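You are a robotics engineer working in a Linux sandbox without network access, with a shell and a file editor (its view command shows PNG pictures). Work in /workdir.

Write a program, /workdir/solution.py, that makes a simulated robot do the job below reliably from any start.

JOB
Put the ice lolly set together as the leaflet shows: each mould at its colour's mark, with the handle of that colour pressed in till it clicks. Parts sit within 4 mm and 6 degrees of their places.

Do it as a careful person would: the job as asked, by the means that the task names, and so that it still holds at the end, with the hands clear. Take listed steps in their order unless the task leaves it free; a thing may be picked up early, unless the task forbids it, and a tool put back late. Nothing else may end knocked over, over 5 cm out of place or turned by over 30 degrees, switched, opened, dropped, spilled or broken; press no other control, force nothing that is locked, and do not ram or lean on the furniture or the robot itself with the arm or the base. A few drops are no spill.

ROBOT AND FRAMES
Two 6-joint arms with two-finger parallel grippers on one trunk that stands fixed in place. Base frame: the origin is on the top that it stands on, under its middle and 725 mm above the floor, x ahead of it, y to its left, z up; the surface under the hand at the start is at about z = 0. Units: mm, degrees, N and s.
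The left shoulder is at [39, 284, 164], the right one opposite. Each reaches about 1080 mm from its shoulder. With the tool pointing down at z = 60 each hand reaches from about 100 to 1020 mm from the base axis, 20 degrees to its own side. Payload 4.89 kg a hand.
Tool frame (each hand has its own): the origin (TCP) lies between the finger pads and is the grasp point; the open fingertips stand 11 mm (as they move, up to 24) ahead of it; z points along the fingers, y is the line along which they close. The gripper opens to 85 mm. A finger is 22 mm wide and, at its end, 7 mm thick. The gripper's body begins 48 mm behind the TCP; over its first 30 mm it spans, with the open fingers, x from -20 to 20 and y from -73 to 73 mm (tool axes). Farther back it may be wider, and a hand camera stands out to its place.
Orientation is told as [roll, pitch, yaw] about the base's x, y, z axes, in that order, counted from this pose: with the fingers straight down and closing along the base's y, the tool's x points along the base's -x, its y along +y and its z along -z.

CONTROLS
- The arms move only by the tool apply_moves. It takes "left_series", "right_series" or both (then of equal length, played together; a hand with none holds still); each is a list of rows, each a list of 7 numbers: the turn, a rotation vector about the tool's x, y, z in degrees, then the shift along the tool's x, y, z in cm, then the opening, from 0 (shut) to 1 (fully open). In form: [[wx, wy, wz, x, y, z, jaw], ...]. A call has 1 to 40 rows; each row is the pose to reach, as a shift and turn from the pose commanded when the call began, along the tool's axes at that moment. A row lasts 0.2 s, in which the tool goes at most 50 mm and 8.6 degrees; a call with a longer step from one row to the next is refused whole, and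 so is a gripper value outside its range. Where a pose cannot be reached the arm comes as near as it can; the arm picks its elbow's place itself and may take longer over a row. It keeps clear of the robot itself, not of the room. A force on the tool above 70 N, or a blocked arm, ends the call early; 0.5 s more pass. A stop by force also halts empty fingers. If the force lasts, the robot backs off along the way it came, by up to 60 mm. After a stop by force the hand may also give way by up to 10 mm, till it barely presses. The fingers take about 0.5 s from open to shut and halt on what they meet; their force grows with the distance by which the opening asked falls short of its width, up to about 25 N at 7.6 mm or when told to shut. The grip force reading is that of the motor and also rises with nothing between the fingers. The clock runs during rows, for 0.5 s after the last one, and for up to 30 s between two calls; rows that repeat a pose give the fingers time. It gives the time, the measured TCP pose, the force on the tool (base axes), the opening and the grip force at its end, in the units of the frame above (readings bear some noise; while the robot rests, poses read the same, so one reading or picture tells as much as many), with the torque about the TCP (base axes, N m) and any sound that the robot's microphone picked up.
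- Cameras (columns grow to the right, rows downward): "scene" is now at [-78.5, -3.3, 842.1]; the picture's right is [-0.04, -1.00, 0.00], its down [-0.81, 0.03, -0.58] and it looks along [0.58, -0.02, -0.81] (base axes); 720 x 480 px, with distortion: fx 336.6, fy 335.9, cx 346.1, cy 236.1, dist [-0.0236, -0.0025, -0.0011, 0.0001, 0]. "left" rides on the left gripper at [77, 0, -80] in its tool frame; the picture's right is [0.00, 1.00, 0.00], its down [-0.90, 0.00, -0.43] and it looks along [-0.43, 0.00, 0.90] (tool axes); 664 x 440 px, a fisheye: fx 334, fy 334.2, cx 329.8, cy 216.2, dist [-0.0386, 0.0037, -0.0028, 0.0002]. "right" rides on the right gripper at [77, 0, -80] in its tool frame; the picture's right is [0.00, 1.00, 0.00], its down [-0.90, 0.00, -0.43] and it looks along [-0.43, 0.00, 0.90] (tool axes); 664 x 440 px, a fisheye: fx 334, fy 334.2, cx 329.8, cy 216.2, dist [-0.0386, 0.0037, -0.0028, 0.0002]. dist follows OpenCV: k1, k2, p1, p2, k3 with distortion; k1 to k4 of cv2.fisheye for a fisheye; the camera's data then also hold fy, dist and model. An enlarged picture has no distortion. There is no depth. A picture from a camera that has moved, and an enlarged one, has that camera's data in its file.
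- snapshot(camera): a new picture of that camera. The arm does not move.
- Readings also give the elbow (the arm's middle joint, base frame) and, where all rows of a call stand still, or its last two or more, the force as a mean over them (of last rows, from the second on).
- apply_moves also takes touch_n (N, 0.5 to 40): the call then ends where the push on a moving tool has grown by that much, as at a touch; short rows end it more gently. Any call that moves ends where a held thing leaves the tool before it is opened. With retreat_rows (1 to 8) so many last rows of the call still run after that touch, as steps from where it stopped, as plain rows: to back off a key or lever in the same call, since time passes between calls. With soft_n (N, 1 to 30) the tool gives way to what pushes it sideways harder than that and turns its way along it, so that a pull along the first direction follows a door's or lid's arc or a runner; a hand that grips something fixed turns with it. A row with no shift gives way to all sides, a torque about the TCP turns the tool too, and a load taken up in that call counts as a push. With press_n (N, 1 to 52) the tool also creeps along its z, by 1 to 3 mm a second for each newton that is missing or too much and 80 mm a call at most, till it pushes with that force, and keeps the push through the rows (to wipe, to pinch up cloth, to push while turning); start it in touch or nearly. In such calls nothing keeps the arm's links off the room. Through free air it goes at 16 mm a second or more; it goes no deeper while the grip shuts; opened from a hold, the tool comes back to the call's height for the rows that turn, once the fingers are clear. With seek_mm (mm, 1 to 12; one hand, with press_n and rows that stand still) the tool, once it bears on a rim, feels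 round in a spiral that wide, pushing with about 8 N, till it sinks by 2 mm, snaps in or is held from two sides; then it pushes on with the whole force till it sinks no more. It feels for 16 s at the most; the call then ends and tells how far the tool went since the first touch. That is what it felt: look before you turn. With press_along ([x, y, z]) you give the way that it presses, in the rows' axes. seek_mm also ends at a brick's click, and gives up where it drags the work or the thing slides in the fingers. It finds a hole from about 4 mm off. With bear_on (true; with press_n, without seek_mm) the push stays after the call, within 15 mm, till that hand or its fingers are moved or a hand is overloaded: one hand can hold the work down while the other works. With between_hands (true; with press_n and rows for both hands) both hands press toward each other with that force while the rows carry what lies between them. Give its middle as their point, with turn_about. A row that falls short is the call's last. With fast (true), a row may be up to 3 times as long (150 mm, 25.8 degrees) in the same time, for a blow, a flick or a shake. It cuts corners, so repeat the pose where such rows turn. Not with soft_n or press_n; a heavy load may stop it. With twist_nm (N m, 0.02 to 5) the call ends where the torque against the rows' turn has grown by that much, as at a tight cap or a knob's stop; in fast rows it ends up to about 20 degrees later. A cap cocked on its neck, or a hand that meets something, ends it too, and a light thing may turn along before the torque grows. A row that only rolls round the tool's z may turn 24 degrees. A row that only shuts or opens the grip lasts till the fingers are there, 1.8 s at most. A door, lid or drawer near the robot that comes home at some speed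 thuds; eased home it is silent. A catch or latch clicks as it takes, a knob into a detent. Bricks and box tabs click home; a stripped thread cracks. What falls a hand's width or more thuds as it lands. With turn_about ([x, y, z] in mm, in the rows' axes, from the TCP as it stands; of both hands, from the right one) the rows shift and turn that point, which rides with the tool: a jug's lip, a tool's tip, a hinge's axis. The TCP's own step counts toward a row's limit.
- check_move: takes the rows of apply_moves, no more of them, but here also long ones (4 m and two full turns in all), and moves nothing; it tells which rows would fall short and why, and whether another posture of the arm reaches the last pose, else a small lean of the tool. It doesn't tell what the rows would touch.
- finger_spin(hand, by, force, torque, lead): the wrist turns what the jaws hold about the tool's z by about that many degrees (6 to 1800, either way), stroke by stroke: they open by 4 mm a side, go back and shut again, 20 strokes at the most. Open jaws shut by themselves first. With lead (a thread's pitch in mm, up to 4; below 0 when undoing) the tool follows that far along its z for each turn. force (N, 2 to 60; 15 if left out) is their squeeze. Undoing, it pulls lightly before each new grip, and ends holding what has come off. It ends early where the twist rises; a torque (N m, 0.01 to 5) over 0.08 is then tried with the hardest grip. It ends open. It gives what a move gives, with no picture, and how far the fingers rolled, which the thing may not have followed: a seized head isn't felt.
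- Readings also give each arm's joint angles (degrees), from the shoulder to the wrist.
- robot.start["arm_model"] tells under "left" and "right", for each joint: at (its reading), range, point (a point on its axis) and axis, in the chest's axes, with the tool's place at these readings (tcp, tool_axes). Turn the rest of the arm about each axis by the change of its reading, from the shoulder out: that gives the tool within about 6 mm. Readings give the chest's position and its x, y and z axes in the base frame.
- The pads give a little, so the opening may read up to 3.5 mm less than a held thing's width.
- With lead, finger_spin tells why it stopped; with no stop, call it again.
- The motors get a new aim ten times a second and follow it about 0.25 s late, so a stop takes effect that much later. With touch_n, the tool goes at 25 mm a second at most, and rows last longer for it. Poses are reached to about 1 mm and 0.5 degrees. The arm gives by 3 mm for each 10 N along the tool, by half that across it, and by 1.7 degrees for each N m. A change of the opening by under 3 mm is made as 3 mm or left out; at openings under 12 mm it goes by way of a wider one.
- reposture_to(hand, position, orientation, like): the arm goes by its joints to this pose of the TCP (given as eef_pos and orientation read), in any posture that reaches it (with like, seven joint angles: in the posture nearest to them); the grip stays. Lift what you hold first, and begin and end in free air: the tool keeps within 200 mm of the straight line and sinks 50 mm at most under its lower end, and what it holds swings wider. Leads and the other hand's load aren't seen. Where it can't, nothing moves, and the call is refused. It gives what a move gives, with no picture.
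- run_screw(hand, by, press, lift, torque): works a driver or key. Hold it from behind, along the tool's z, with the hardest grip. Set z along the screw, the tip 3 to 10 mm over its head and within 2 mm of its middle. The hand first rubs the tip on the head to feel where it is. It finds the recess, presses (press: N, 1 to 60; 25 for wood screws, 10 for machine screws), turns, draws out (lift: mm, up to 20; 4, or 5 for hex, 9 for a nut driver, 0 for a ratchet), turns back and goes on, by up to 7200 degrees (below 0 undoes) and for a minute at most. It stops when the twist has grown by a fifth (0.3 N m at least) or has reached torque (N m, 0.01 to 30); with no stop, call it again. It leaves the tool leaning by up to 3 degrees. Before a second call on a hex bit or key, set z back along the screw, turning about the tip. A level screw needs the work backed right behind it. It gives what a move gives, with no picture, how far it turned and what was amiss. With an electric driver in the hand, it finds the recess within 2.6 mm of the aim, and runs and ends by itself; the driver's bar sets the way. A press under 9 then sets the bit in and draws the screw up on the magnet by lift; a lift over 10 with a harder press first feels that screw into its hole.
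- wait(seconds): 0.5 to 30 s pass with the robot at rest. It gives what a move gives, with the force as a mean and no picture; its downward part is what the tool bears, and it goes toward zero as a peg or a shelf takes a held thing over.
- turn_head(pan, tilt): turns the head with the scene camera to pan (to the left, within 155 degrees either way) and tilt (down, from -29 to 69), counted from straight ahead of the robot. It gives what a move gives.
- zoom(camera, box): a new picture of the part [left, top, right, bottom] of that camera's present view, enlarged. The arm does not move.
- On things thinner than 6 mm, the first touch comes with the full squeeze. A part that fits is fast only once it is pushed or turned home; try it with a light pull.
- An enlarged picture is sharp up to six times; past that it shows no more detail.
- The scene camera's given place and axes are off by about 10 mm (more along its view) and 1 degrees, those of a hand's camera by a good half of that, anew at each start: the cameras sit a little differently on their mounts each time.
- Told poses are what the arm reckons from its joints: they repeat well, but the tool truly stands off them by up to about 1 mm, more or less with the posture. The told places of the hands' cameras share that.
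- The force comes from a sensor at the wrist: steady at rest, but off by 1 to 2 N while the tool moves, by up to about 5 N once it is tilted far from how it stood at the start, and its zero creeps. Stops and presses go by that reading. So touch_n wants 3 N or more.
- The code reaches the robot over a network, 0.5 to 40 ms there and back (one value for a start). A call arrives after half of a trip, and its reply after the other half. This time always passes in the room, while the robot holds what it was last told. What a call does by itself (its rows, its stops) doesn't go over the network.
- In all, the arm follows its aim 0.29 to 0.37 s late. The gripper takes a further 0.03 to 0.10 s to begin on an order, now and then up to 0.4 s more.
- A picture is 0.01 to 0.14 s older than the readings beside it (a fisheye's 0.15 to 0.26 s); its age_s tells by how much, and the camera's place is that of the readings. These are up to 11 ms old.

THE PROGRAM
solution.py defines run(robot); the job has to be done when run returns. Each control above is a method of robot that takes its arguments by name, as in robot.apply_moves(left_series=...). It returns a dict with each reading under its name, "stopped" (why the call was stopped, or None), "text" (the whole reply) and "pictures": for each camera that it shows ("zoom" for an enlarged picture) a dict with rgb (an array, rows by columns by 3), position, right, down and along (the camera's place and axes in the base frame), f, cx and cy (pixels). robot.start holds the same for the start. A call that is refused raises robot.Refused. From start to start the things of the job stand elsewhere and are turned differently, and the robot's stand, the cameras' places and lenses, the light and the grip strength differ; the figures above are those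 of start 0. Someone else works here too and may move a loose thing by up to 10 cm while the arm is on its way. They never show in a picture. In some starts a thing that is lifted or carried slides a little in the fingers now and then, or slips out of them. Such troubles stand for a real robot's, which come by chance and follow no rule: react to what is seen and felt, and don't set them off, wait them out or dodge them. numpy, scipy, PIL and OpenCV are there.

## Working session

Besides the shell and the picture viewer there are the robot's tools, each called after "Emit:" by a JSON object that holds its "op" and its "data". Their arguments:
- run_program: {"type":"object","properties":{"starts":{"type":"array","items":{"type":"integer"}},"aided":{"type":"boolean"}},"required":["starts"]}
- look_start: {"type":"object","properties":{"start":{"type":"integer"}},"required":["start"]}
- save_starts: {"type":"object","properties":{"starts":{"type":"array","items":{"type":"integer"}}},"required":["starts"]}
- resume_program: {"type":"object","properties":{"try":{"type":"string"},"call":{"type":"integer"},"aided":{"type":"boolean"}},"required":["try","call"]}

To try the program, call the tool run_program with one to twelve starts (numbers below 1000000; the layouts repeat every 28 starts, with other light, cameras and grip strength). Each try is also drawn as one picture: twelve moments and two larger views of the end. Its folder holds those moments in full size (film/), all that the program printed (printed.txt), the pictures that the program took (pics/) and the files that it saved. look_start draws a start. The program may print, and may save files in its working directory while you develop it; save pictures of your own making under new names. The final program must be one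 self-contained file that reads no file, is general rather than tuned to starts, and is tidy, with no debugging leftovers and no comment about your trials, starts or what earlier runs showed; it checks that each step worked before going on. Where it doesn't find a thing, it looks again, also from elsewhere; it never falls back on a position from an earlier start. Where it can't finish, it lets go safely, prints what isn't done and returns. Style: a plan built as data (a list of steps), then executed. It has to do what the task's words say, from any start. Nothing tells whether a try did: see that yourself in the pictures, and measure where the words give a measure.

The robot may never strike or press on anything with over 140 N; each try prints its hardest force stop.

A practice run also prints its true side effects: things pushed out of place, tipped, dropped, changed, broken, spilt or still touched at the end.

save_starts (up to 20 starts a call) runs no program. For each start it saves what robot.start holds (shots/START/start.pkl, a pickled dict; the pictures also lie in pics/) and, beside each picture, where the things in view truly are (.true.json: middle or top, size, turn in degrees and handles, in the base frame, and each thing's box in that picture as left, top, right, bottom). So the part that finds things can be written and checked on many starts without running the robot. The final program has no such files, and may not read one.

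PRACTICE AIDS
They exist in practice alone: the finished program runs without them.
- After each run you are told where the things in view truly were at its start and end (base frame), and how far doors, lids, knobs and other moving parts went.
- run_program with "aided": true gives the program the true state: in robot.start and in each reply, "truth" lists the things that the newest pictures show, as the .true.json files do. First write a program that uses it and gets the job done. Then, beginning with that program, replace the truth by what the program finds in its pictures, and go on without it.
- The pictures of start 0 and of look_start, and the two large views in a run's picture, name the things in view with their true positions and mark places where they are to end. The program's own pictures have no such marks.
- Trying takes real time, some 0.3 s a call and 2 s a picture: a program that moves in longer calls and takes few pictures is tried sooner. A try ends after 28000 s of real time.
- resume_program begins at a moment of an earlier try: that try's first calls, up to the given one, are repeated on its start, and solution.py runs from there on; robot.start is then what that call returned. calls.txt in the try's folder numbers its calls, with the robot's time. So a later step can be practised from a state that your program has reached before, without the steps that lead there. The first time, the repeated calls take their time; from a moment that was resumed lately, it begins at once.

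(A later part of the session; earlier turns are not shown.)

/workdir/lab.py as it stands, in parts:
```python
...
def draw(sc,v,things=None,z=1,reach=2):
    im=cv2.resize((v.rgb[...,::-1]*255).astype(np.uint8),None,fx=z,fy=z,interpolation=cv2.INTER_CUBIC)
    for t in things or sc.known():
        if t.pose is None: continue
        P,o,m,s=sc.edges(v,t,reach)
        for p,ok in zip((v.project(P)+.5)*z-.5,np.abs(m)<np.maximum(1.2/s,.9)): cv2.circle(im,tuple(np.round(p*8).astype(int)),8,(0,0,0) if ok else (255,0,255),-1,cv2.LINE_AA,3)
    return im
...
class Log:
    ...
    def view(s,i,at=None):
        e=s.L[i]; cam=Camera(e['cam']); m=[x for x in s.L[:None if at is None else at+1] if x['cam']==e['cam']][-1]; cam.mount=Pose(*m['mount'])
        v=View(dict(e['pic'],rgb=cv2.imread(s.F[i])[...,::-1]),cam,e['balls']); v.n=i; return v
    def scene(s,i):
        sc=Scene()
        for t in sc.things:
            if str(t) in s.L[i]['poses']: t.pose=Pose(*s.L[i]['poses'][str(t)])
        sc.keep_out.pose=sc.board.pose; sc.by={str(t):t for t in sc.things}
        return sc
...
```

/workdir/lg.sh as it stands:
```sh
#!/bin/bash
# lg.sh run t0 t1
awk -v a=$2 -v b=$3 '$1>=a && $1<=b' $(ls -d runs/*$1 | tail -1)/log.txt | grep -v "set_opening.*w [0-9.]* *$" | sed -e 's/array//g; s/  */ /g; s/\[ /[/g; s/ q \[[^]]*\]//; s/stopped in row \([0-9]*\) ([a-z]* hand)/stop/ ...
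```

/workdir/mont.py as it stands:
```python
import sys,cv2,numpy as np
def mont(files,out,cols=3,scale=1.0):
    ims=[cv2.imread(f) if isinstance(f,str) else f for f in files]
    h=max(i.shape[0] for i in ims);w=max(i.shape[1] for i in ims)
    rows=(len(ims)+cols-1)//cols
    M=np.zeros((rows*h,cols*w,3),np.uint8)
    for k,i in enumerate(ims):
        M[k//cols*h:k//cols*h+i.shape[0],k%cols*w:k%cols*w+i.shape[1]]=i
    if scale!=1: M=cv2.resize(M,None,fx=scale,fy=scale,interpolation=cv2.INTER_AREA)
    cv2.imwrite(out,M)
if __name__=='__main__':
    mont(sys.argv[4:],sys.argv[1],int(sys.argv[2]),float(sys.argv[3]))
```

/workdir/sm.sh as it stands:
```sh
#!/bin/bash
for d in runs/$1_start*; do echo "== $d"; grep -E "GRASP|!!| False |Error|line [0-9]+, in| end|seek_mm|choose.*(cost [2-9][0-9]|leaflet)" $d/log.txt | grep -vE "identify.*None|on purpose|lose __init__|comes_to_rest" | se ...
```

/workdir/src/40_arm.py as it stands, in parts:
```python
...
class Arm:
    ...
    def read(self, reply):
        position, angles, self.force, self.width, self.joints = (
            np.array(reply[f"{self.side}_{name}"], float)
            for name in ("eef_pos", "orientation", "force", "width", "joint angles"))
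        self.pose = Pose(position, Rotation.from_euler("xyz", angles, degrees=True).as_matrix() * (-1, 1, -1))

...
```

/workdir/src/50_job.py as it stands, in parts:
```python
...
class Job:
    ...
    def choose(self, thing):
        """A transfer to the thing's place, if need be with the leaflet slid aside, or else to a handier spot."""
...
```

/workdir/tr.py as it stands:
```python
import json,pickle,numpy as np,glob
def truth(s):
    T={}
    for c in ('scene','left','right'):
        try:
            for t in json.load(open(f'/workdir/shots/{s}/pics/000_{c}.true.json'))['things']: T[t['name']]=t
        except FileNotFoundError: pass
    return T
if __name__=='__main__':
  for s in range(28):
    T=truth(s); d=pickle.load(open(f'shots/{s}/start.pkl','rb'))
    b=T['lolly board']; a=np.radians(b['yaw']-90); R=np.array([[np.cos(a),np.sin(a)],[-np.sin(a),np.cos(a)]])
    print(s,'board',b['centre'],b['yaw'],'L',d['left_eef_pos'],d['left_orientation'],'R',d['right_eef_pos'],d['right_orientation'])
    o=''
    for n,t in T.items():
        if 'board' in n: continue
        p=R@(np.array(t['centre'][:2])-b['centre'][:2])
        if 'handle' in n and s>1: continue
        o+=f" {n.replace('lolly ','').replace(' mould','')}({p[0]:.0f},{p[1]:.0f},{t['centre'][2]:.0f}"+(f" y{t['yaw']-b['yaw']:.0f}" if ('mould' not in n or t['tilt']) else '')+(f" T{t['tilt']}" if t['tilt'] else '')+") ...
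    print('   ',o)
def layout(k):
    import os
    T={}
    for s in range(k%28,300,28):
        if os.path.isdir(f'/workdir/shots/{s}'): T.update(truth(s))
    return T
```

```bash
cd /workdir; ./sm.sh 021
```

```text
== runs/021_start11
 76 !! INJECT frame [498. -19.6 107. ]
 91 !! TROUBLE no hand can get at the frame
 101 !! TROUBLE no hand can get at the frame
 109 !! TROUBLE no hand can get at the frame
 119 !! TROUBLE no hand can get at the frame
 127 !! TROUBLE no hand can get at the frame
 132 end
== runs/021_start12
 79 !! INJECT frame [465.7 -10. 101.5]
 92 !! TROUBLE no hand can get at the frame
 99 !! TROUBLE no hand can get at the frame
 105 !! TROUBLE no hand can get at the frame
 112 !! TROUBLE no hand can get at the frame
 120 !! TROUBLE no hand can get at the frame
 124 end
== runs/021_start16
 87 !! INJECT frame [504.5 -71.2 108.4]
 104 !! TROUBLE no hand can get at the frame
 115 !! TROUBLE no hand can get at the frame
 124 !! TROUBLE no hand can get at the frame
 135 !! TROUBLE no hand can get at the frame
 144 !! TROUBLE no hand can get at the frame
 149 end
== runs/021_start18
 125 !! INJECT redM [538.4 -129.5 148.3]
 153 == choose redM left 15>75 cost 29 [504.3 -80.9 58. ]
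 219 !! INJECT orangeM [547.9 -243.7 138.9]
 257 == choose orangeM left 15>15 cost 54 [294.9 -40. 29.4]
 303 !! MOVED orangeM [295, -40, 125] [292, -44, 30] 90
 335 !! TROUBLE the orangeM slipped out of the fingers
 362 !! INJECT yellowM [464.6 -127.6 146.5]
 419 !! INJECT greenM [415.9 -154.6 146.7]
 509 !! TROUBLE the purpleM slipped out of the fingers
 548 == choose purpleM left 0>0 cost 54 [397.2 -107.6 29.4]
 607 == choose purpleM left 45>45 cost 23 [322.1 104.8 58. ]
 752 GRASP redH  [0.5 1. -1.1] 2 seen [0.9 0.7 -1. ] 1.8
 830 !! INJECT yellowH [359.9 56.8 179.6]
 840 # find_part [128, 127] False yellowH: None true ([359, 67, 87], 0)
 853 # find_part [130, 127, 129] False yellowH: None true ([359, 67, 87], 0)
 867 # find_part [132, 127, 129, 131] False yellowH: None true ([359, 67, 87], 0)
 884 # find_part [134, 129, 131, 133] False yellowH: None true ([359, 67, 87], 0)
 900 # find_part [136, 131, 133, 135] False yellowH: None true ([359, 67, 87], 0)
 927 # follow_part [140] False 0.00 yellowH: err [27.1 5.6 -42.4] tilt 110.8/0
 927 !! TROUBLE the yellowH is not where it was
 938 # find_part [143, 142] False yellowH: None true ([359, 67, 87], 0)
 952 # find_part [145, 142, 144] False yellowH: None true ([359, 67, 87], 0)
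 971 # find_part [147, 142, 144, 146] False yellowH: None true ([359, 67, 87], 0)
 990 # find_part [149, 144, 146, 148] False yellowH: None true ([359, 67, 87], 0)
1007 # find_part [151, 146, 148, 150] False yellowH: None true ([359, 67, 87], 0)
1045 !! INJECT greenH [361.8 93.8 177.5]
1055 # find_part [158, 157] False greenH: None true ([328, 510, -709], 73)
1066 # find_part [160, 157, 159] False greenH: None true ([328, 510, -709], 73)
1082 # find_part [162, 157, 159, 161] False greenH: None true ([328, 510, -709], 73)
1097 # find_part [164, 159, 161, 163] False greenH: None true ([328, 510, -709], 73)
1117 # find_part [166, 161, 163, 165] False greenH: None true ([328, 510, -709], 73)
1131 # find_part [168, 163, 165, 167] False greenH: None true ([328, 510, -709], 73)
1152 # find_part [170, 165, 167, 169] False greenH: None true ([328, 510, -709], 73)
1167 # find_part [172, 167, 169, 171] False greenH: None true ([328, 510, -709], 73)
1180 # find_part [174, 169, 171, 173] False greenH: None true ([328, 510, -709], 73)
1180 !! in recover not found: greenH
1189 # find_part [177, 176] False greenH: None true ([328, 510, -709], 73)
1201 # find_part [179, 176, 178] False greenH: None true ([328, 510, -709], 73)
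1214 # find_part [181, 176, 178, 180] False greenH: None true ([328, 510, -709], 73)
1228 # find_part [183, 178, 180, 182] False greenH: None true ([328, 510, -709], 73)
1243 # find_part [185, 180, 182, 184] False greenH: None true ([328, 510, -709], 73)
1257 # find_part [187, 182, 184, 186] False greenH: None true ([328, 510, -709], 73)
1274 # find_part [189, 184, 186, 188] False greenH: None true ([328, 510, -709], 73)
1288 # find_part [191, 186, 188, 190] False greenH: None true ([328, 510, -709], 73)
1298 # find_part [193, 188, 190, 192] False greenH: None true ([328, 510, -709], 73)
1298 !! TROUBLE not found: greenH
1308 # find_part [196, 195] False greenH: None true ([328, 510, -709], 73)
1320 # find_part [198, 195, 197] False greenH: None true ([328, 510, -709], 73)
1332 # find_part [200, 195, 197, 199] False greenH: None true ([328, 510, -709], 73)
1345 # find_part [202, 197, 199, 201] False greenH: None true ([328, 510, -709], 73)
1359 # find_part [204, 199, 201, 203] False greenH: None true ([328, 510, -709], 73)
1375 # find_part [206, 201, 203, 205] False greenH: None true ([328, 510, -709], 73)
1394 # find_part [208, 203, 205, 207] False greenH: None true ([328, 510, -709], 73)
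1409 # find_part [210, 205, 207, 209] False greenH: None true ([328, 510, -709], 73)
1419 # find_part [212, 207, 209, 211] False greenH: None true ([328, 510, -709], 73)
1419 !! in recover not found: greenH
1435 !! INJECT blueH [217.8 116.7 172.2]
1445 # find_part [217, 216] False greenH: None true ([328, 510, -709], 73)
1462 # find_part [219, 216, 218] False greenH: None true ([328, 510, -709], 73)
1475 # find_part [221, 216, 218, 220] False greenH: None true ([328, 510, -709], 73)
1489 # find_part [223, 218, 220, 222] False greenH: None true ([328, 510, -709], 73)
1502 # find_part [225, 220, 222, 224] False greenH: None true ([328, 510, -709], 73)
1518 # find_part [227, 222, 224, 226] False greenH: None true ([328, 510, -709], 73)
1532 # find_part [229, 224, 226, 228] False greenH: None true ([328, 510, -709], 73)
1548 # find_part [231, 226, 228, 230] False greenH: None true ([328, 510, -709], 73)
1559 # find_part [233, 228, 230, 232] False greenH: None true ([328, 510, -709], 73)
1571 # find_part [235, 230, 232, 234] False greenH: None true ([328, 510, -709], 73)
1571 !! in recover not found: greenH
1579 # follow_part [237] False 0.06 blueH: err [18.6 11.2 -44. ] tilt 0.0/1
1579 !! TROUBLE the blueH is not where it was
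1586 # find_part [240, 239] False greenH: None true ([328, 510, -709], 73)
1590 # find_part [240, 239] False blueH: None true ([217, 117, 108], 1)
1604 # find_part [242, 239, 241] False greenH: None true ([328, 510, -709], 73)
1611 # find_part [242, 239, 241] False blueH: None true ([217, 117, 108], 1)
1627 # find_part [244, 239, 241, 243] False greenH: None true ([328, 510, -709], 73)
1636 # find_part [244, 239, 241, 243] False blueH: None true ([217, 117, 108], 1)
1655 # find_part [246, 241, 243, 245] False greenH: None true ([328, 510, -709], 73)
1663 # find_part [246, 241, 243, 245] False blueH: None true ([217, 117, 108], 1)
1683 # find_part [248, 243, 245, 247] False greenH: None true ([328, 510, -709], 73)
1690 # find_part [248, 243, 245, 247] False blueH: None true ([217, 117, 108], 1)
1708 # find_part [250, 245, 247, 249] False greenH: None true ([328, 510, -709], 73)
1716 # find_part [250, 245, 247, 249] False blueH: None true ([217, 117, 108], 1)
1734 # find_part [252, 247, 249, 251] False greenH: None true ([328, 510, -709], 73)
1750 # find_part [254, 249, 251, 253] False greenH: None true ([328, 510, -709], 73)
1764 # find_part [256, 251, 253, 255] False greenH: None true ([328, 510, -709], 73)
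1779 # find_part [258, 253, 255, 257] False greenH: None true ([328, 510, -709], 73)
1779 !! in recover not found: greenH
1798 !! INJECT purpleH [306.2 113.3 181.1]
1808 # find_part [263, 262] False greenH: None true ([328, 510, -709], 73)
1811 # find_part [263, 262] False purpleH: None true ([511, 446, -703], 111)
1823 # find_part [265, 262, 264] False greenH: None true ([328, 510, -709], 73)
1830 # find_part [265, 262, 264] False purpleH: None true ([511, 446, -703], 111)
1848 # find_part [267, 262, 264, 266] False greenH: None true ([328, 510, -709], 73)
1855 # find_part [267, 262, 264, 266] False purpleH: None true ([511, 446, -703], 111)
1873 # find_part [269, 264, 266, 268] False greenH: None true ([328, 510, -709], 73)
1882 # find_part [269, 264, 266, 268] False purpleH: None true ([511, 446, -703], 111)
1900 # find_part [271, 266, 268, 270] False greenH: None true ([328, 510, -709], 73)
1905 # find_part [271, 266, 268, 270] False purpleH: None true ([511, 446, -703], 111)
1923 # find_part [273, 268, 270, 272] False greenH: None true ([328, 510, -709], 73)
1933 # find_part [273, 268, 270, 272] False purpleH: None true ([511, 446, -703], 111)
1952 # find_part [275, 270, 272, 274] False greenH: None true ([328, 510, -709], 73)
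1959 # find_part [275, 270, 272, 274] False purpleH: None true ([511, 446, -703], 111)
1976 # find_part [277, 272, 274, 276] False greenH: None true ([328, 510, -709], 73)
1982 # find_part [277, 272, 274, 276] False purpleH: None true ([511, 446, -703], 111)
1996 # find_part [279, 274, 276, 278] False greenH: None true ([328, 510, -709], 73)
1999 # find_part [279, 274, 276, 278] False purpleH: None true ([511, 446, -703], 111)
2015 # find_part [281, 276, 278, 280] False greenH: None true ([328, 510, -709], 73)
2020 !! in recover not found: greenH
2038 # follow_part [283] False 0.03 purpleH: err [-182.5 -341. 747.6] tilt 110.8/111
2038 !! TROUBLE the purpleH is not where it was
2047 # find_part [286, 285] False greenH: None true ([328, 510, -709], 73)
2052 # find_part [286, 285] False purpleH: None true ([511, 446, -703], 111)
2063 # find_part [288, 285, 287] False greenH: None true ([328, 510, -709], 73)
2069 # find_part [288, 285, 287] False purpleH: None true ([511, 446, -703], 111)
2084 # find_part [290, 285, 287, 289] False greenH: None true ([328, 510, -709], 73)
2091 # find_part [290, 285, 287, 289] False purpleH: None true ([511, 446, -703], 111)
2107 # find_part [292, 287, 289, 291] False greenH: None true ([328, 510, -709], 73)
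2113 # find_part [292, 287, 289, 291] False purpleH: None true ([511, 446, -703], 111)
2128 # find_part [294, 289, 291, 293] False greenH: None true ([328, 510, -709], 73)
2150 # find_part [296, 291, 293, 295] False greenH: None true ([328, 510, -709], 73)
2166 # find_part [298, 293, 295, 297] False greenH: None true ([328, 510, -709], 73)
2183 # find_part [300, 295, 297, 299] False greenH: None true ([328, 510, -709], 73)
2195 # find_part [302, 297, 299, 301] False greenH: None true ([328, 510, -709], 73)
2203 !! in recover the left arm did not arrive (None)
2210 # follow_part [304] False 0.00 yellowH: err [26.4 6.1 -42.4] tilt 110.8/0
2210 !! TROUBLE the yellowH is not where it was
2222 # find_part [307, 306] False greenH: None true ([328, 510, -709], 73)
2234 # find_part [309, 306, 308] False greenH: None true ([328, 510, -709], 73)
2244 # find_part [311, 306, 308, 310] False greenH: None true ([328, 510, -709], 73)
2258 # find_part [313, 308, 310, 312] False greenH: None true ([328, 510, -709], 73)
2271 # find_part [315, 310, 312, 314] False greenH: None true ([328, 510, -709], 73)
2286 # find_part [317, 312, 314, 316] False greenH: None true ([328, 510, -709], 73)
2300 # find_part [319, 314, 316, 318] False greenH: None true ([328, 510, -709], 73)
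2317 # find_part [321, 316, 318, 320] False greenH: None true ([328, 510, -709], 73)
2330 # find_part [323, 318, 320, 322] False greenH: None true ([328, 510, -709], 73)
2344 # find_part [325, 320, 322, 324] False greenH: None true ([328, 510, -709], 73)
2344 !! in recover not found: greenH
2349 == choose yellowH left 90>90 cost 43 [432.3 -4.9 86. ]
2361 # follow_part [327] False 0.00 yellowH: err [28. 5.3 -42.6] tilt 0.5/0
2361 !! TROUBLE the yellowH is not where it was
2374 # find_part [330, 329] False greenH: None true ([328, 510, -709], 73)
2386 # find_part [332, 329, 331] False greenH: None true ([328, 510, -709], 73)
2403 # follow_part [336] False 0.00 greenH: err [-64.6 -755.7 744.4] tilt 110.2/73
2403 !! TROUBLE the greenH is not where it was
2403 end
== runs/021_start20
 106 !! INJECT redM [523.8 -242.3 149.7]
 158 !! INJECT orangeM [525.2 -153.5 151. ]
 211 == choose orangeM left 15>0 cost 50 [430.7 10. 29.4]
 449 !! INJECT purpleM [524.6 -18. 150. ]
 549 !! INJECT redH [466.9 127.9 167.3]
 574 == choose redH left 22>60 cost 27 [550. -164.1 86. ]
 691 !! INJECT yellowH [540.3 106.9 174.7]
 731 == choose yellowH left 46>36 cost 57 [430.7 10. 34.5]
 766 # check_grasp [109] False 0.00 yellowH: err [1.3 -0.9 1.8] tilt 110.9/114
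 767 # check_grasp [109] False 0.00 yellowH: err [1.3 -0.9 1.8] tilt 110.9/114
 786 == choose yellowH left 51>60 cost 27 [550.3 -60.7 86. ]
 851 !! INJECT greenH [558. 13.3 182.3]
 861 # find_part [122, 121] False greenH: None true ([743, 104, -703], 111)
 870 # find_part [124, 121, 123] False greenH: None true ([743, 104, -703], 111)
 885 # find_part [126, 121, 123, 125] False greenH: None true ([743, 104, -703], 111)
 901 # find_part [128, 123, 125, 127] False greenH: None true ([743, 104, -703], 111)
 921 # find_part [130, 125, 127, 129] False greenH: None true ([743, 104, -703], 111)
 940 # find_part [132, 127, 129, 131] False greenH: None true ([743, 104, -703], 111)
 956 # find_part [134, 129, 131, 133] False greenH: None true ([743, 104, -703], 111)
 971 # find_part [136, 131, 133, 135] False greenH: None true ([743, 104, -703], 111)
 986 # find_part [138, 133, 135, 137] False greenH: None true ([743, 104, -703], 111)
 986 !! in recover not found: greenH
 997 # find_part [141, 140] False greenH: None true ([743, 104, -703], 111)
1007 # find_part [143, 140, 142] False greenH: None true ([743, 104, -703], 111)
1022 # find_part [145, 140, 142, 144] False greenH: None true ([743, 104, -703], 111)
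1035 # find_part [147, 142, 144, 146] False greenH: None true ([743, 104, -703], 111)
1050 # find_part [149, 144, 146, 148] False greenH: None true ([743, 104, -703], 111)
1066 # find_part [151, 146, 148, 150] False greenH: None true ([743, 104, -703], 111)
1084 # find_part [153, 148, 150, 152] False greenH: None true ([743, 104, -703], 111)
1097 # find_part [155, 150, 152, 154] False greenH: None true ([743, 104, -703], 111)
1113 # find_part [157, 152, 154, 156] False greenH: None true ([743, 104, -703], 111)
1113 !! TROUBLE not found: greenH
1125 # find_part [160, 159] False greenH: None true ([743, 104, -703], 111)
1135 # find_part [162, 159, 161] False greenH: None true ([743, 104, -703], 111)
1151 # find_part [164, 159, 161, 163] False greenH: None true ([743, 104, -703], 111)
1165 # find_part [166, 161, 163, 165] False greenH: None true ([743, 104, -703], 111)
1183 # find_part [168, 163, 165, 167] False greenH: None true ([743, 104, -703], 111)
1199 # find_part [170, 165, 167, 169] False greenH: None true ([743, 104, -703], 111)
1215 # find_part [172, 167, 169, 171] False greenH: None true ([743, 104, -703], 111)
1227 # find_part [174, 169, 171, 173] False greenH: None true ([743, 104, -703], 111)
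1239 # find_part [176, 171, 173, 175] False greenH: None true ([743, 104, -703], 111)
1239 !! in recover not found: greenH
1255 !! INJECT blueH [515. 115.5 177.2]
1264 # find_part [181, 180] False greenH: None true ([743, 104, -703], 111)
1280 # find_part [183, 180, 182] False greenH: None true ([743, 104, -703], 111)
1292 # find_part [185, 180, 182, 184] False greenH: None true ([743, 104, -703], 111)
< truncated lines 219-334 >
...UBLE not found: orangeH
 721 # find_part [101, 100] False orangeH: None true ([835, 476, -703], 111)
 734 # find_part [103, 100, 102] False orangeH: None true ([835, 476, -703], 111)
 749 # find_part [105, 100, 102, 104] False orangeH: None true ([835, 476, -703], 111)
 765 # find_part [107, 102, 104, 106] False orangeH: None true ([835, 476, -703], 111)
 781 # find_part [109, 104, 106, 108] False orangeH: None true ([835, 476, -703], 111)
 796 # find_part [111, 106, 108, 110] False orangeH: None true ([835, 476, -703], 111)
 815 # find_part [113, 108, 110, 112] False orangeH: None true ([835, 476, -703], 111)
 832 # find_part [115, 110, 112, 114] False orangeH: None true ([835, 476, -703], 111)
 848 # find_part [117, 112, 114, 116] False orangeH: None true ([835, 476, -703], 111)
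 848 !! in recover not found: orangeH
 900 !! INJECT greenH [327.3 157.2 171.1]
 911 # find_part [126, 125] False orangeH: None true ([835, 476, -703], 111)
 917 # find_part [126, 125] False greenH: None true ([318, 174, 47], 37)
 931 # find_part [128, 125, 127] False orangeH: None true ([835, 476, -703], 111)
 940 # find_part [128, 125, 127] False greenH: None true ([318, 174, 47], 37)
 960 # find_part [130, 125, 127, 129] False orangeH: None true ([835, 476, -703], 111)
 970 # find_part [130, 125, 127, 129] False greenH: None true ([318, 174, 47], 37)
 992 # find_part [132, 127, 129, 131] False orangeH: None true ([835, 476, -703], 111)
1000 # find_part [132, 127, 129, 131] False greenH: None true ([318, 174, 47], 37)
1025 # find_part [134, 129, 131, 133] False orangeH: None true ([835, 476, -703], 111)
1032 # find_part [134, 129, 131, 133] False greenH: None true ([318, 174, 47], 37)
1052 # find_part [136, 131, 133, 135] False orangeH: None true ([835, 476, -703], 111)
1060 # find_part [136, 131, 133, 135] False greenH: None true ([318, 174, 47], 37)
1082 # find_part [138, 133, 135, 137] False orangeH: None true ([835, 476, -703], 111)
1088 # find_part [138, 133, 135, 137] False greenH: None true ([318, 174, 47], 37)
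1112 # find_part [140, 135, 137, 139] False orangeH: None true ([835, 476, -703], 111)
1119 # find_part [140, 135, 137, 139] False greenH: None true ([318, 174, 47], 37)
1140 # find_part [142, 137, 139, 141] False orangeH: None true ([835, 476, -703], 111)
1148 # find_part [142, 137, 139, 141] False greenH: None true ([318, 174, 47], 37)
1173 # find_part [144, 139, 141, 143] False orangeH: None true ([835, 476, -703], 111)
1178 # find_part [144, 139, 141, 143] False greenH: None true ([318, 174, 47], 37)
1178 !! in recover not found: orangeH, green handle
1208 == choose greenH left 23>60 cost 26 [394.9 30.7 86. ]
1243 GRASP greenH  [-0.4 0.7 0.6] 0 seen [-0.1 -0. 2. ] 2.8
1337 !! INJECT purpleH [303.1 115.8 180.5]
1347 # find_part [168, 167] False orangeH: None true ([835, 476, -703], 111)
1352 # find_part [168, 167] False purpleH: None true ([233, 195, 55], 153)
1367 # find_part [170, 167, 169] False orangeH: None true ([835, 476, -703], 111)
1394 # find_part [172, 167, 169, 171] False orangeH: None true ([835, 476, -703], 111)
1410 # find_part [174, 169, 171, 173] False orangeH: None true ([835, 476, -703], 111)
1426 # find_part [176, 171, 173, 175] False orangeH: None true ([835, 476, -703], 111)
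1443 # find_part [178, 173, 175, 177] False orangeH: None true ([835, 476, -703], 111)
1458 # find_part [180, 175, 177, 179] False orangeH: None true ([835, 476, -703], 111)
1477 # find_part [182, 177, 179, 181] False orangeH: None true ([835, 476, -703], 111)
1493 # find_part [184, 179, 181, 183] False orangeH: None true ([835, 476, -703], 111)
1514 # find_part [186, 181, 183, 185] False orangeH: None true ([835, 476, -703], 111)
1514 !! in recover not found: orangeH
1526 # follow_part [188] False 0.51 purpleH: err [4.8 -2.9 -19.7] tilt 6.6/153
1526 !! TROUBLE the purpleH is not where it was
1537 # find_part [191, 190] False orangeH: None true ([835, 476, -703], 111)
1556 # find_part [193, 190, 192] False orangeH: None true ([835, 476, -703], 111)
1571 # find_part [195, 190, 192, 194] False orangeH: None true ([835, 476, -703], 111)
1587 # find_part [197, 192, 194, 196] False orangeH: None true ([835, 476, -703], 111)
1606 # find_part [199, 194, 196, 198] False orangeH: None true ([835, 476, -703], 111)
1622 # find_part [201, 196, 198, 200] False orangeH: None true ([835, 476, -703], 111)
1639 # find_part [203, 198, 200, 202] False orangeH: None true ([835, 476, -703], 111)
1659 # find_part [205, 200, 202, 204] False orangeH: None true ([835, 476, -703], 111)
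1679 # find_part [207, 202, 204, 206] False orangeH: None true ([835, 476, -703], 111)
1700 # find_part [209, 204, 206, 208] False orangeH: None true ([835, 476, -703], 111)
1700 !! in recover not found: orangeH
1716 # find_part [212, 211] False orangeH: None true ([835, 476, -703], 111)
1728 # find_part [214, 211, 213] False orangeH: None true ([835, 476, -703], 111)
1742 # find_part [216, 211, 213, 215] False orangeH: None true ([835, 476, -703], 111)
1757 # find_part [218, 213, 215, 217] False orangeH: None true ([835, 476, -703], 111)
1772 # find_part [220, 215, 217, 219] False orangeH: None true ([835, 476, -703], 111)
1787 # find_part [222, 217, 219, 221] False orangeH: None true ([835, 476, -703], 111)
1805 # find_part [224, 219, 221, 223] False orangeH: None true ([835, 476, -703], 111)
1826 # find_part [226, 221, 223, 225] False orangeH: None true ([835, 476, -703], 111)
1849 # find_part [228, 223, 225, 227] False orangeH: None true ([835, 476, -703], 111)
1849 !! TROUBLE not found: orangeH
1868 # find_part [231, 230] False orangeH: None true ([835, 476, -703], 111)
1883 # find_part [233, 230, 232] False orangeH: None true ([835, 476, -703], 111)
1900 # find_part [235, 230, 232, 234] False orangeH: None true ([835, 476, -703], 111)
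1918 # find_part [237, 232, 234, 236] False orangeH: None true ([835, 476, -703], 111)
1937 # find_part [239, 234, 236, 238] False orangeH: None true ([835, 476, -703], 111)
1952 # find_part [241, 236, 238, 240] False orangeH: None true ([835, 476, -703], 111)
1969 # find_part [243, 238, 240, 242] False orangeH: None true ([835, 476, -703], 111)
1986 # find_part [245, 240, 242, 244] False orangeH: None true ([835, 476, -703], 111)
2007 # find_part [247, 242, 244, 246] False orangeH: None true ([835, 476, -703], 111)
2007 !! in recover not found: orangeH
2023 # find_part [250, 249] False orangeH: None true ([835, 476, -703], 111)
2035 # find_part [252, 249, 251] False orangeH: None true ([835, 476, -703], 111)
2052 # find_part [254, 249, 251, 253] False orangeH: None true ([835, 476, -703], 111)
2070 # find_part [256, 251, 253, 255] False orangeH: None true ([835, 476, -703], 111)
2088 # find_part [258, 253, 255, 257] False orangeH: None true ([835, 476, -703], 111)
2105 # find_part [260, 255, 257, 259] False orangeH: None true ([835, 476, -703], 111)
2124 # find_part [262, 257, 259, 261] False orangeH: None true ([835, 476, -703], 111)
2143 # find_part [264, 259, 261, 263] False orangeH: None true ([835, 476, -703], 111)
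2163 # find_part [266, 261, 263, 265] False orangeH: None true ([835, 476, -703], 111)
2163 !! TROUBLE not found: orangeH
2179 # find_part [269, 268] False orangeH: None true ([835, 476, -703], 111)
2190 # find_part [271, 268, 270] False orangeH: None true ([835, 476, -703], 111)
2206 # find_part [273, 268, 270, 272] False orangeH: None true ([835, 476, -703], 111)
2223 # find_part [275, 270, 272, 274] False orangeH: None true ([835, 476, -703], 111)
2240 # find_part [277, 272, 274, 276] False orangeH: None true ([835, 476, -703], 111)
2256 # find_part [279, 274, 276, 278] False orangeH: None true ([835, 476, -703], 111)
2275 # find_part [281, 276, 278, 280] False orangeH: None true ([835, 476, -703], 111)
2293 # find_part [283, 278, 280, 282] False orangeH: None true ([835, 476, -703], 111)
2313 # find_part [285, 280, 282, 284] False orangeH: None true ([835, 476, -703], 111)
2313 !! in recover not found: orangeH
2347 # check_grasp [290] False 0.00 purpleH: err [0.7 2.5 -17.9] tilt 0.1/172
2347 # check_grasp [290] False 0.00 purpleH: err [0.7 2.5 -17.9] tilt 0.1/172
2347 GRASP purpleH  [16.8 -0.7 -6.7] 172 seen [0. 0. 0.] 0.0
2375 !! TROUBLE the purpleH is not between the fingers
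2387 # find_part [296, 295] False orangeH: None true ([835, 476, -703], 111)
2399 # find_part [298, 295, 297] False orangeH: None true ([835, 476, -703], 111)
2414 # find_part [300, 295, 297, 299] False orangeH: None true ([835, 476, -703], 111)
2429 # find_part [302, 297, 299, 301] False orangeH: None true ([835, 476, -703], 111)
2445 # find_part [304, 299, 301, 303] False orangeH: None true ([835, 476, -703], 111)
2461 # find_part [306, 301, 303, 305] False orangeH: None true ([835, 476, -703], 111)
2476 # find_part [308, 303, 305, 307] False orangeH: None true ([835, 476, -703], 111)
2493 # find_part [310, 305, 307, 309] False orangeH: None true ([835, 476, -703], 111)
2509 # find_part [312, 307, 309, 311] False orangeH: None true ([835, 476, -703], 111)
2528 # find_part [314, 309, 311, 313] False orangeH: None true ([835, 476, -703], 111)
2528 !! in recover not found: orangeH
2563 # check_grasp [319] False 0.54 purpleH: err [-0.9 1. -20.2] tilt 0.2/180
2563 GRASP purpleH  [1. 0.9 -20.2] 180 seen [0. 0. 0.] 0.0
2612 GRASP purpleH  [0.7 -0.2 -20.1] 180 seen [0. 0. 0.] 0.0
2661 # check_grasp [327] False 0.58 purpleH: err [-0. 0.5 -19.8] tilt 0.5/179
2662 GRASP purpleH  [-0.2 0.5 -19.8] 179 seen [-2.6 -0. 3.7] 4.2
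2707 GRASP purpleH  [1.8 -0. -19.7] 179 seen [1.9 -0.2 -0.1] 3.1
2735 !! TROUBLE the purpleH is still not home after several grips
2743 # find_part [334, 333] False orangeH: None true ([835, 476, -703], 111)
2754 # find_part [336, 333, 335] False orangeH: None true ([835, 476, -703], 111)
2767 # find_part [338, 333, 335, 337] False orangeH: None true ([835, 476, -703], 111)
2783 # find_part [340, 335, 337, 339] False orangeH: None true ([835, 476, -703], 111)
2798 # find_part [342, 337, 339, 341] False orangeH: None true ([835, 476, -703], 111)
2811 # find_part [344, 339, 341, 343] False orangeH: None true ([835, 476, -703], 111)
2828 # find_part [346, 341, 343, 345] False orangeH: None true ([835, 476, -703], 111)
2844 # find_part [348, 343, 345, 347] False orangeH: None true ([835, 476, -703], 111)
2859 # find_part [350, 345, 347, 349] False orangeH: None true ([835, 476, -703], 111)
2859 !! in recover not found: orangeH
2871 # find_part [353, 352] False orangeH: None true ([835, 476, -703], 111)
2883 # find_part [355, 352, 354] False orangeH: None true ([835, 476, -703], 111)
2897 # find_part [357, 352, 354, 356] False orangeH: None true ([835, 476, -703], 111)
2912 # find_part [359, 354, 356, 358] False orangeH: None true ([835, 476, -703], 111)
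2927 # find_part [361, 356, 358, 360] False orangeH: None true ([835, 476, -703], 111)
2941 # find_part [363, 358, 360, 362] False orangeH: None true ([835, 476, -703], 111)
2959 # find_part [365, 360, 362, 364] False orangeH: None true ([835, 476, -703], 111)
2975 # find_part [367, 362, 364, 366] False orangeH: None true ([835, 476, -703], 111)
2990 # find_part [369, 364, 366, 368] False orangeH: None true ([835, 476, -703], 111)
2990 !! TROUBLE not found: orangeH
3003 # find_part [372, 371] False orangeH: None true ([835, 476, -703], 111)
3015 # find_part [374, 371, 373] False orangeH: None true ([835, 476, -703], 111)
3029 # find_part [376, 371, 373, 375] False orangeH: None true ([835, 476, -703], 111)
3045 # find_part [378, 373, 375, 377] False orangeH: None true ([835, 476, -703], 111)
3060 # find_part [380, 375, 377, 379] False orangeH: None true ([835, 476, -703], 111)
3075 # find_part [382, 377, 379, 381] False orangeH: None true ([835, 476, -703], 111)
3094 # find_part [384, 379, 381, 383] False orangeH: None true ([835, 476, -703], 111)
3112 # find_part [386, 381, 383, 385] False orangeH: None true ([835, 476, -703], 111)
3128 # find_part [388, 383, 385, 387] False orangeH: None true ([835, 476, -703], 111)
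3128 !! in recover not found: orangeH
3142 # find_part [391, 390] False orangeH: None true ([835, 476, -703], 111)
3154 # find_part [393, 390, 392] False orangeH: None true ([835, 476, -703], 111)
3169 # find_part [395, 390, 392, 394] False orangeH: None true ([835, 476, -703], 111)
3185 # find_part [397, 392, 394, 396] False orangeH: None true ([835, 476, -703], 111)
3201 # find_part [399, 394, 396, 398] False orangeH: None true ([835, 476, -703], 111)
3216 # find_part [401, 396, 398, 400] False orangeH: None true ([835, 476, -703], 111)
3234 # find_part [403, 398, 400, 402] False orangeH: None true ([835, 476, -703], 111)
3251 # find_part [405, 400, 402, 404] False orangeH: None true ([835, 476, -703], 111)
3267 # find_part [407, 402, 404, 406] False orangeH: None true ([835, 476, -703], 111)
3267 !! TROUBLE not found: orangeH
3279 # find_part [410, 409] False orangeH: None true ([835, 476, -703], 111)
3291 # find_part [412, 409, 411] False orangeH: None true ([835, 476, -703], 111)
3305 # find_part [414, 409, 411, 413] False orangeH: None true ([835, 476, -703], 111)
3321 # find_part [416, 411, 413, 415] False orangeH: None true ([835, 476, -703], 111)
3336 # find_part [418, 413, 415, 417] False orangeH: None true ([835, 476, -703], 111)
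3351 # find_part [420, 415, 417, 419] False orangeH: None true ([835, 476, -703], 111)
3368 # find_part [422, 417, 419, 421] False orangeH: None true ([835, 476, -703], 111)
3384 # find_part [424, 419, 421, 423] False orangeH: None true ([835, 476, -703], 111)
3399 # find_part [426, 421, 423, 425] False orangeH: None true ([835, 476, -703], 111)
3399 !! in recover not found: orangeH
3418 !! TROUBLE the purpleH is not between the fingers
3429 # find_part [433, 432] False orangeH: None true ([835, 476, -703], 111)
3441 # find_part [435, 432, 434] False orangeH: None true ([835, 476, -703], 111)
3456 # find_part [437, 432, 434, 436] False orangeH: None true ([835, 476, -703], 111)
3471 # find_part [439, 434, 436, 438] False orangeH: None true ([835, 476, -703], 111)
3485 # find_part [441, 436, 438, 440] False orangeH: None true ([835, 476, -703], 111)
3500 # find_part [443, 438, 440, 442] False orangeH: None true ([835, 476, -703], 111)
3515 # find_part [445, 440, 442, 444] False orangeH: None true ([835, 476, -703], 111)
3533 # find_part [447, 442, 444, 446] False orangeH: None true ([835, 476, -703], 111)
3549 # find_part [449, 444, 446, 448] False orangeH: None true ([835, 476, -703], 111)
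3568 # find_part [451, 446, 448, 450] False orangeH: None true ([835, 476, -703], 111)
3568 !! in recover not found: orangeH
3601 # check_grasp [456] False 0.46 purpleH: err [-1.1 0. -19.7] tilt 0.3/180
3601 GRASP purpleH  [1.1 0.3 -19.7] 180 seen [1.4 -0.7 0.3] 2.4
3650 !! TROUBLE the purpleH is not between the fingers
3662 # find_part [462, 461] False orangeH: None true ([835, 476, -703], 111)
3674 # find_part [464, 461, 463] False orangeH: None true ([835, 476, -703], 111)
3696 end
```

```bash
cd /workdir && cat > sm.sh <<'EOF'
#!/bin/bash
for d in runs/$1_start*; do echo "== $d"; grep -E "GRASP|!!| False |Error|line [0-9]+, in| end|seek_mm|choose.*(cost [2-9][0-9]|leaflet)" $d/log.txt | grep -vE "identify.*None|on purpose|lose __init__|comes_to_rest|, -7[0-9][0-9]" | sed -e 's/array//g; s/  */ /g; s/\[ /[/g; s/ mould/M/; s/ handle/H/; s/true slide//; s/press .*seek_mm.*first touch: \(\[[^]]*\]\).*/seek \1/; s/ lolly//; s/\.0\([],]\)/\1/g; s/find_part \[[^]]*\]/find_part/; s/^ //' | uniq -f1 | cut -c1-110 | head -${2:-14}; done
EOF
for d in runs/0{1,2}*_start*; do [ -f $d/log.txt ] && awk -v d=${d#runs/} '/ pick_up \[/{n++} /TROUBLE the.*slipped/ && /^ *[0-9]+ +[lr] /{s=s" slip@"n"("$3")"} /GRASP.*(7\.9|15\.1)\]/{s=s" slide@"n} END{if(s) print d, n, s; else z=1}' $d/log.txt; done; grep -l -E "left the tool|slipped" runs/00*/printed.txt runs/01[0-5]*/printed.txt | head; grep -h -E "slipped" runs/00*/printed.txt runs/01[0-5]*/printed.txt | cut -c1-100 | head
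```

```text
016_start3 12  slip@4(pick_up)
017_start8 14  slip@6(pick_up)
018_start15 7  slip@5(travel)
019_start15 15  slip@5(pick_up) slip@6(travel)
020_start13 13  slide@4
020_start3 14  slip@3(pick_up) slide@12
021_start18 21  slip@6(pick_up) slip@12(travel)
runs/008_start14/printed.txt
```

```bash
cd /workdir && for s in 11 12 16; do ./lg.sh 021_start$s 76 105 150 | grep "# .*frame" | head -3; done; cat > t12.py <<'EOF'
exec(open('/workdir/lab.py').read())
ims=[]
for n in ('021_start11','021_start12','021_start16'):
    g=Log(n); k=[i for i,e in enumerate(g.L) if e['cam']=='left'][-1]; ims.append(cv2.resize(draw(g.scene(len(g.L)-1),g.view(k)),(460,460)))
cv2.imwrite('m.png',np.hstack(ims))
EOF
python t12.py
```

```text
 84 # find_flat [11, 10] True 0.92 frame: err [50.6 -15.5 -10.6] tilt 1.6/22 yaw -3.31
 87 # find_flat [12, 11] True 0.92 frame: err [82.5 -26.8 -7. ] tilt 0.6/18 yaw 0.01
 78 # examine [9] True 1.00 frame: err [0.1 0.1 -0. ] tilt 0.1/0 yaw -0.00
 95 # find_flat [12, 11] True 0.99 frame: err [0. 0.2 -0.7] tilt 29.6/29 yaw 0.57
 99 # examine [14] True 0.99 frame: err [-0.1 0. -0.5] tilt 30.1/29 yaw 0.38
```

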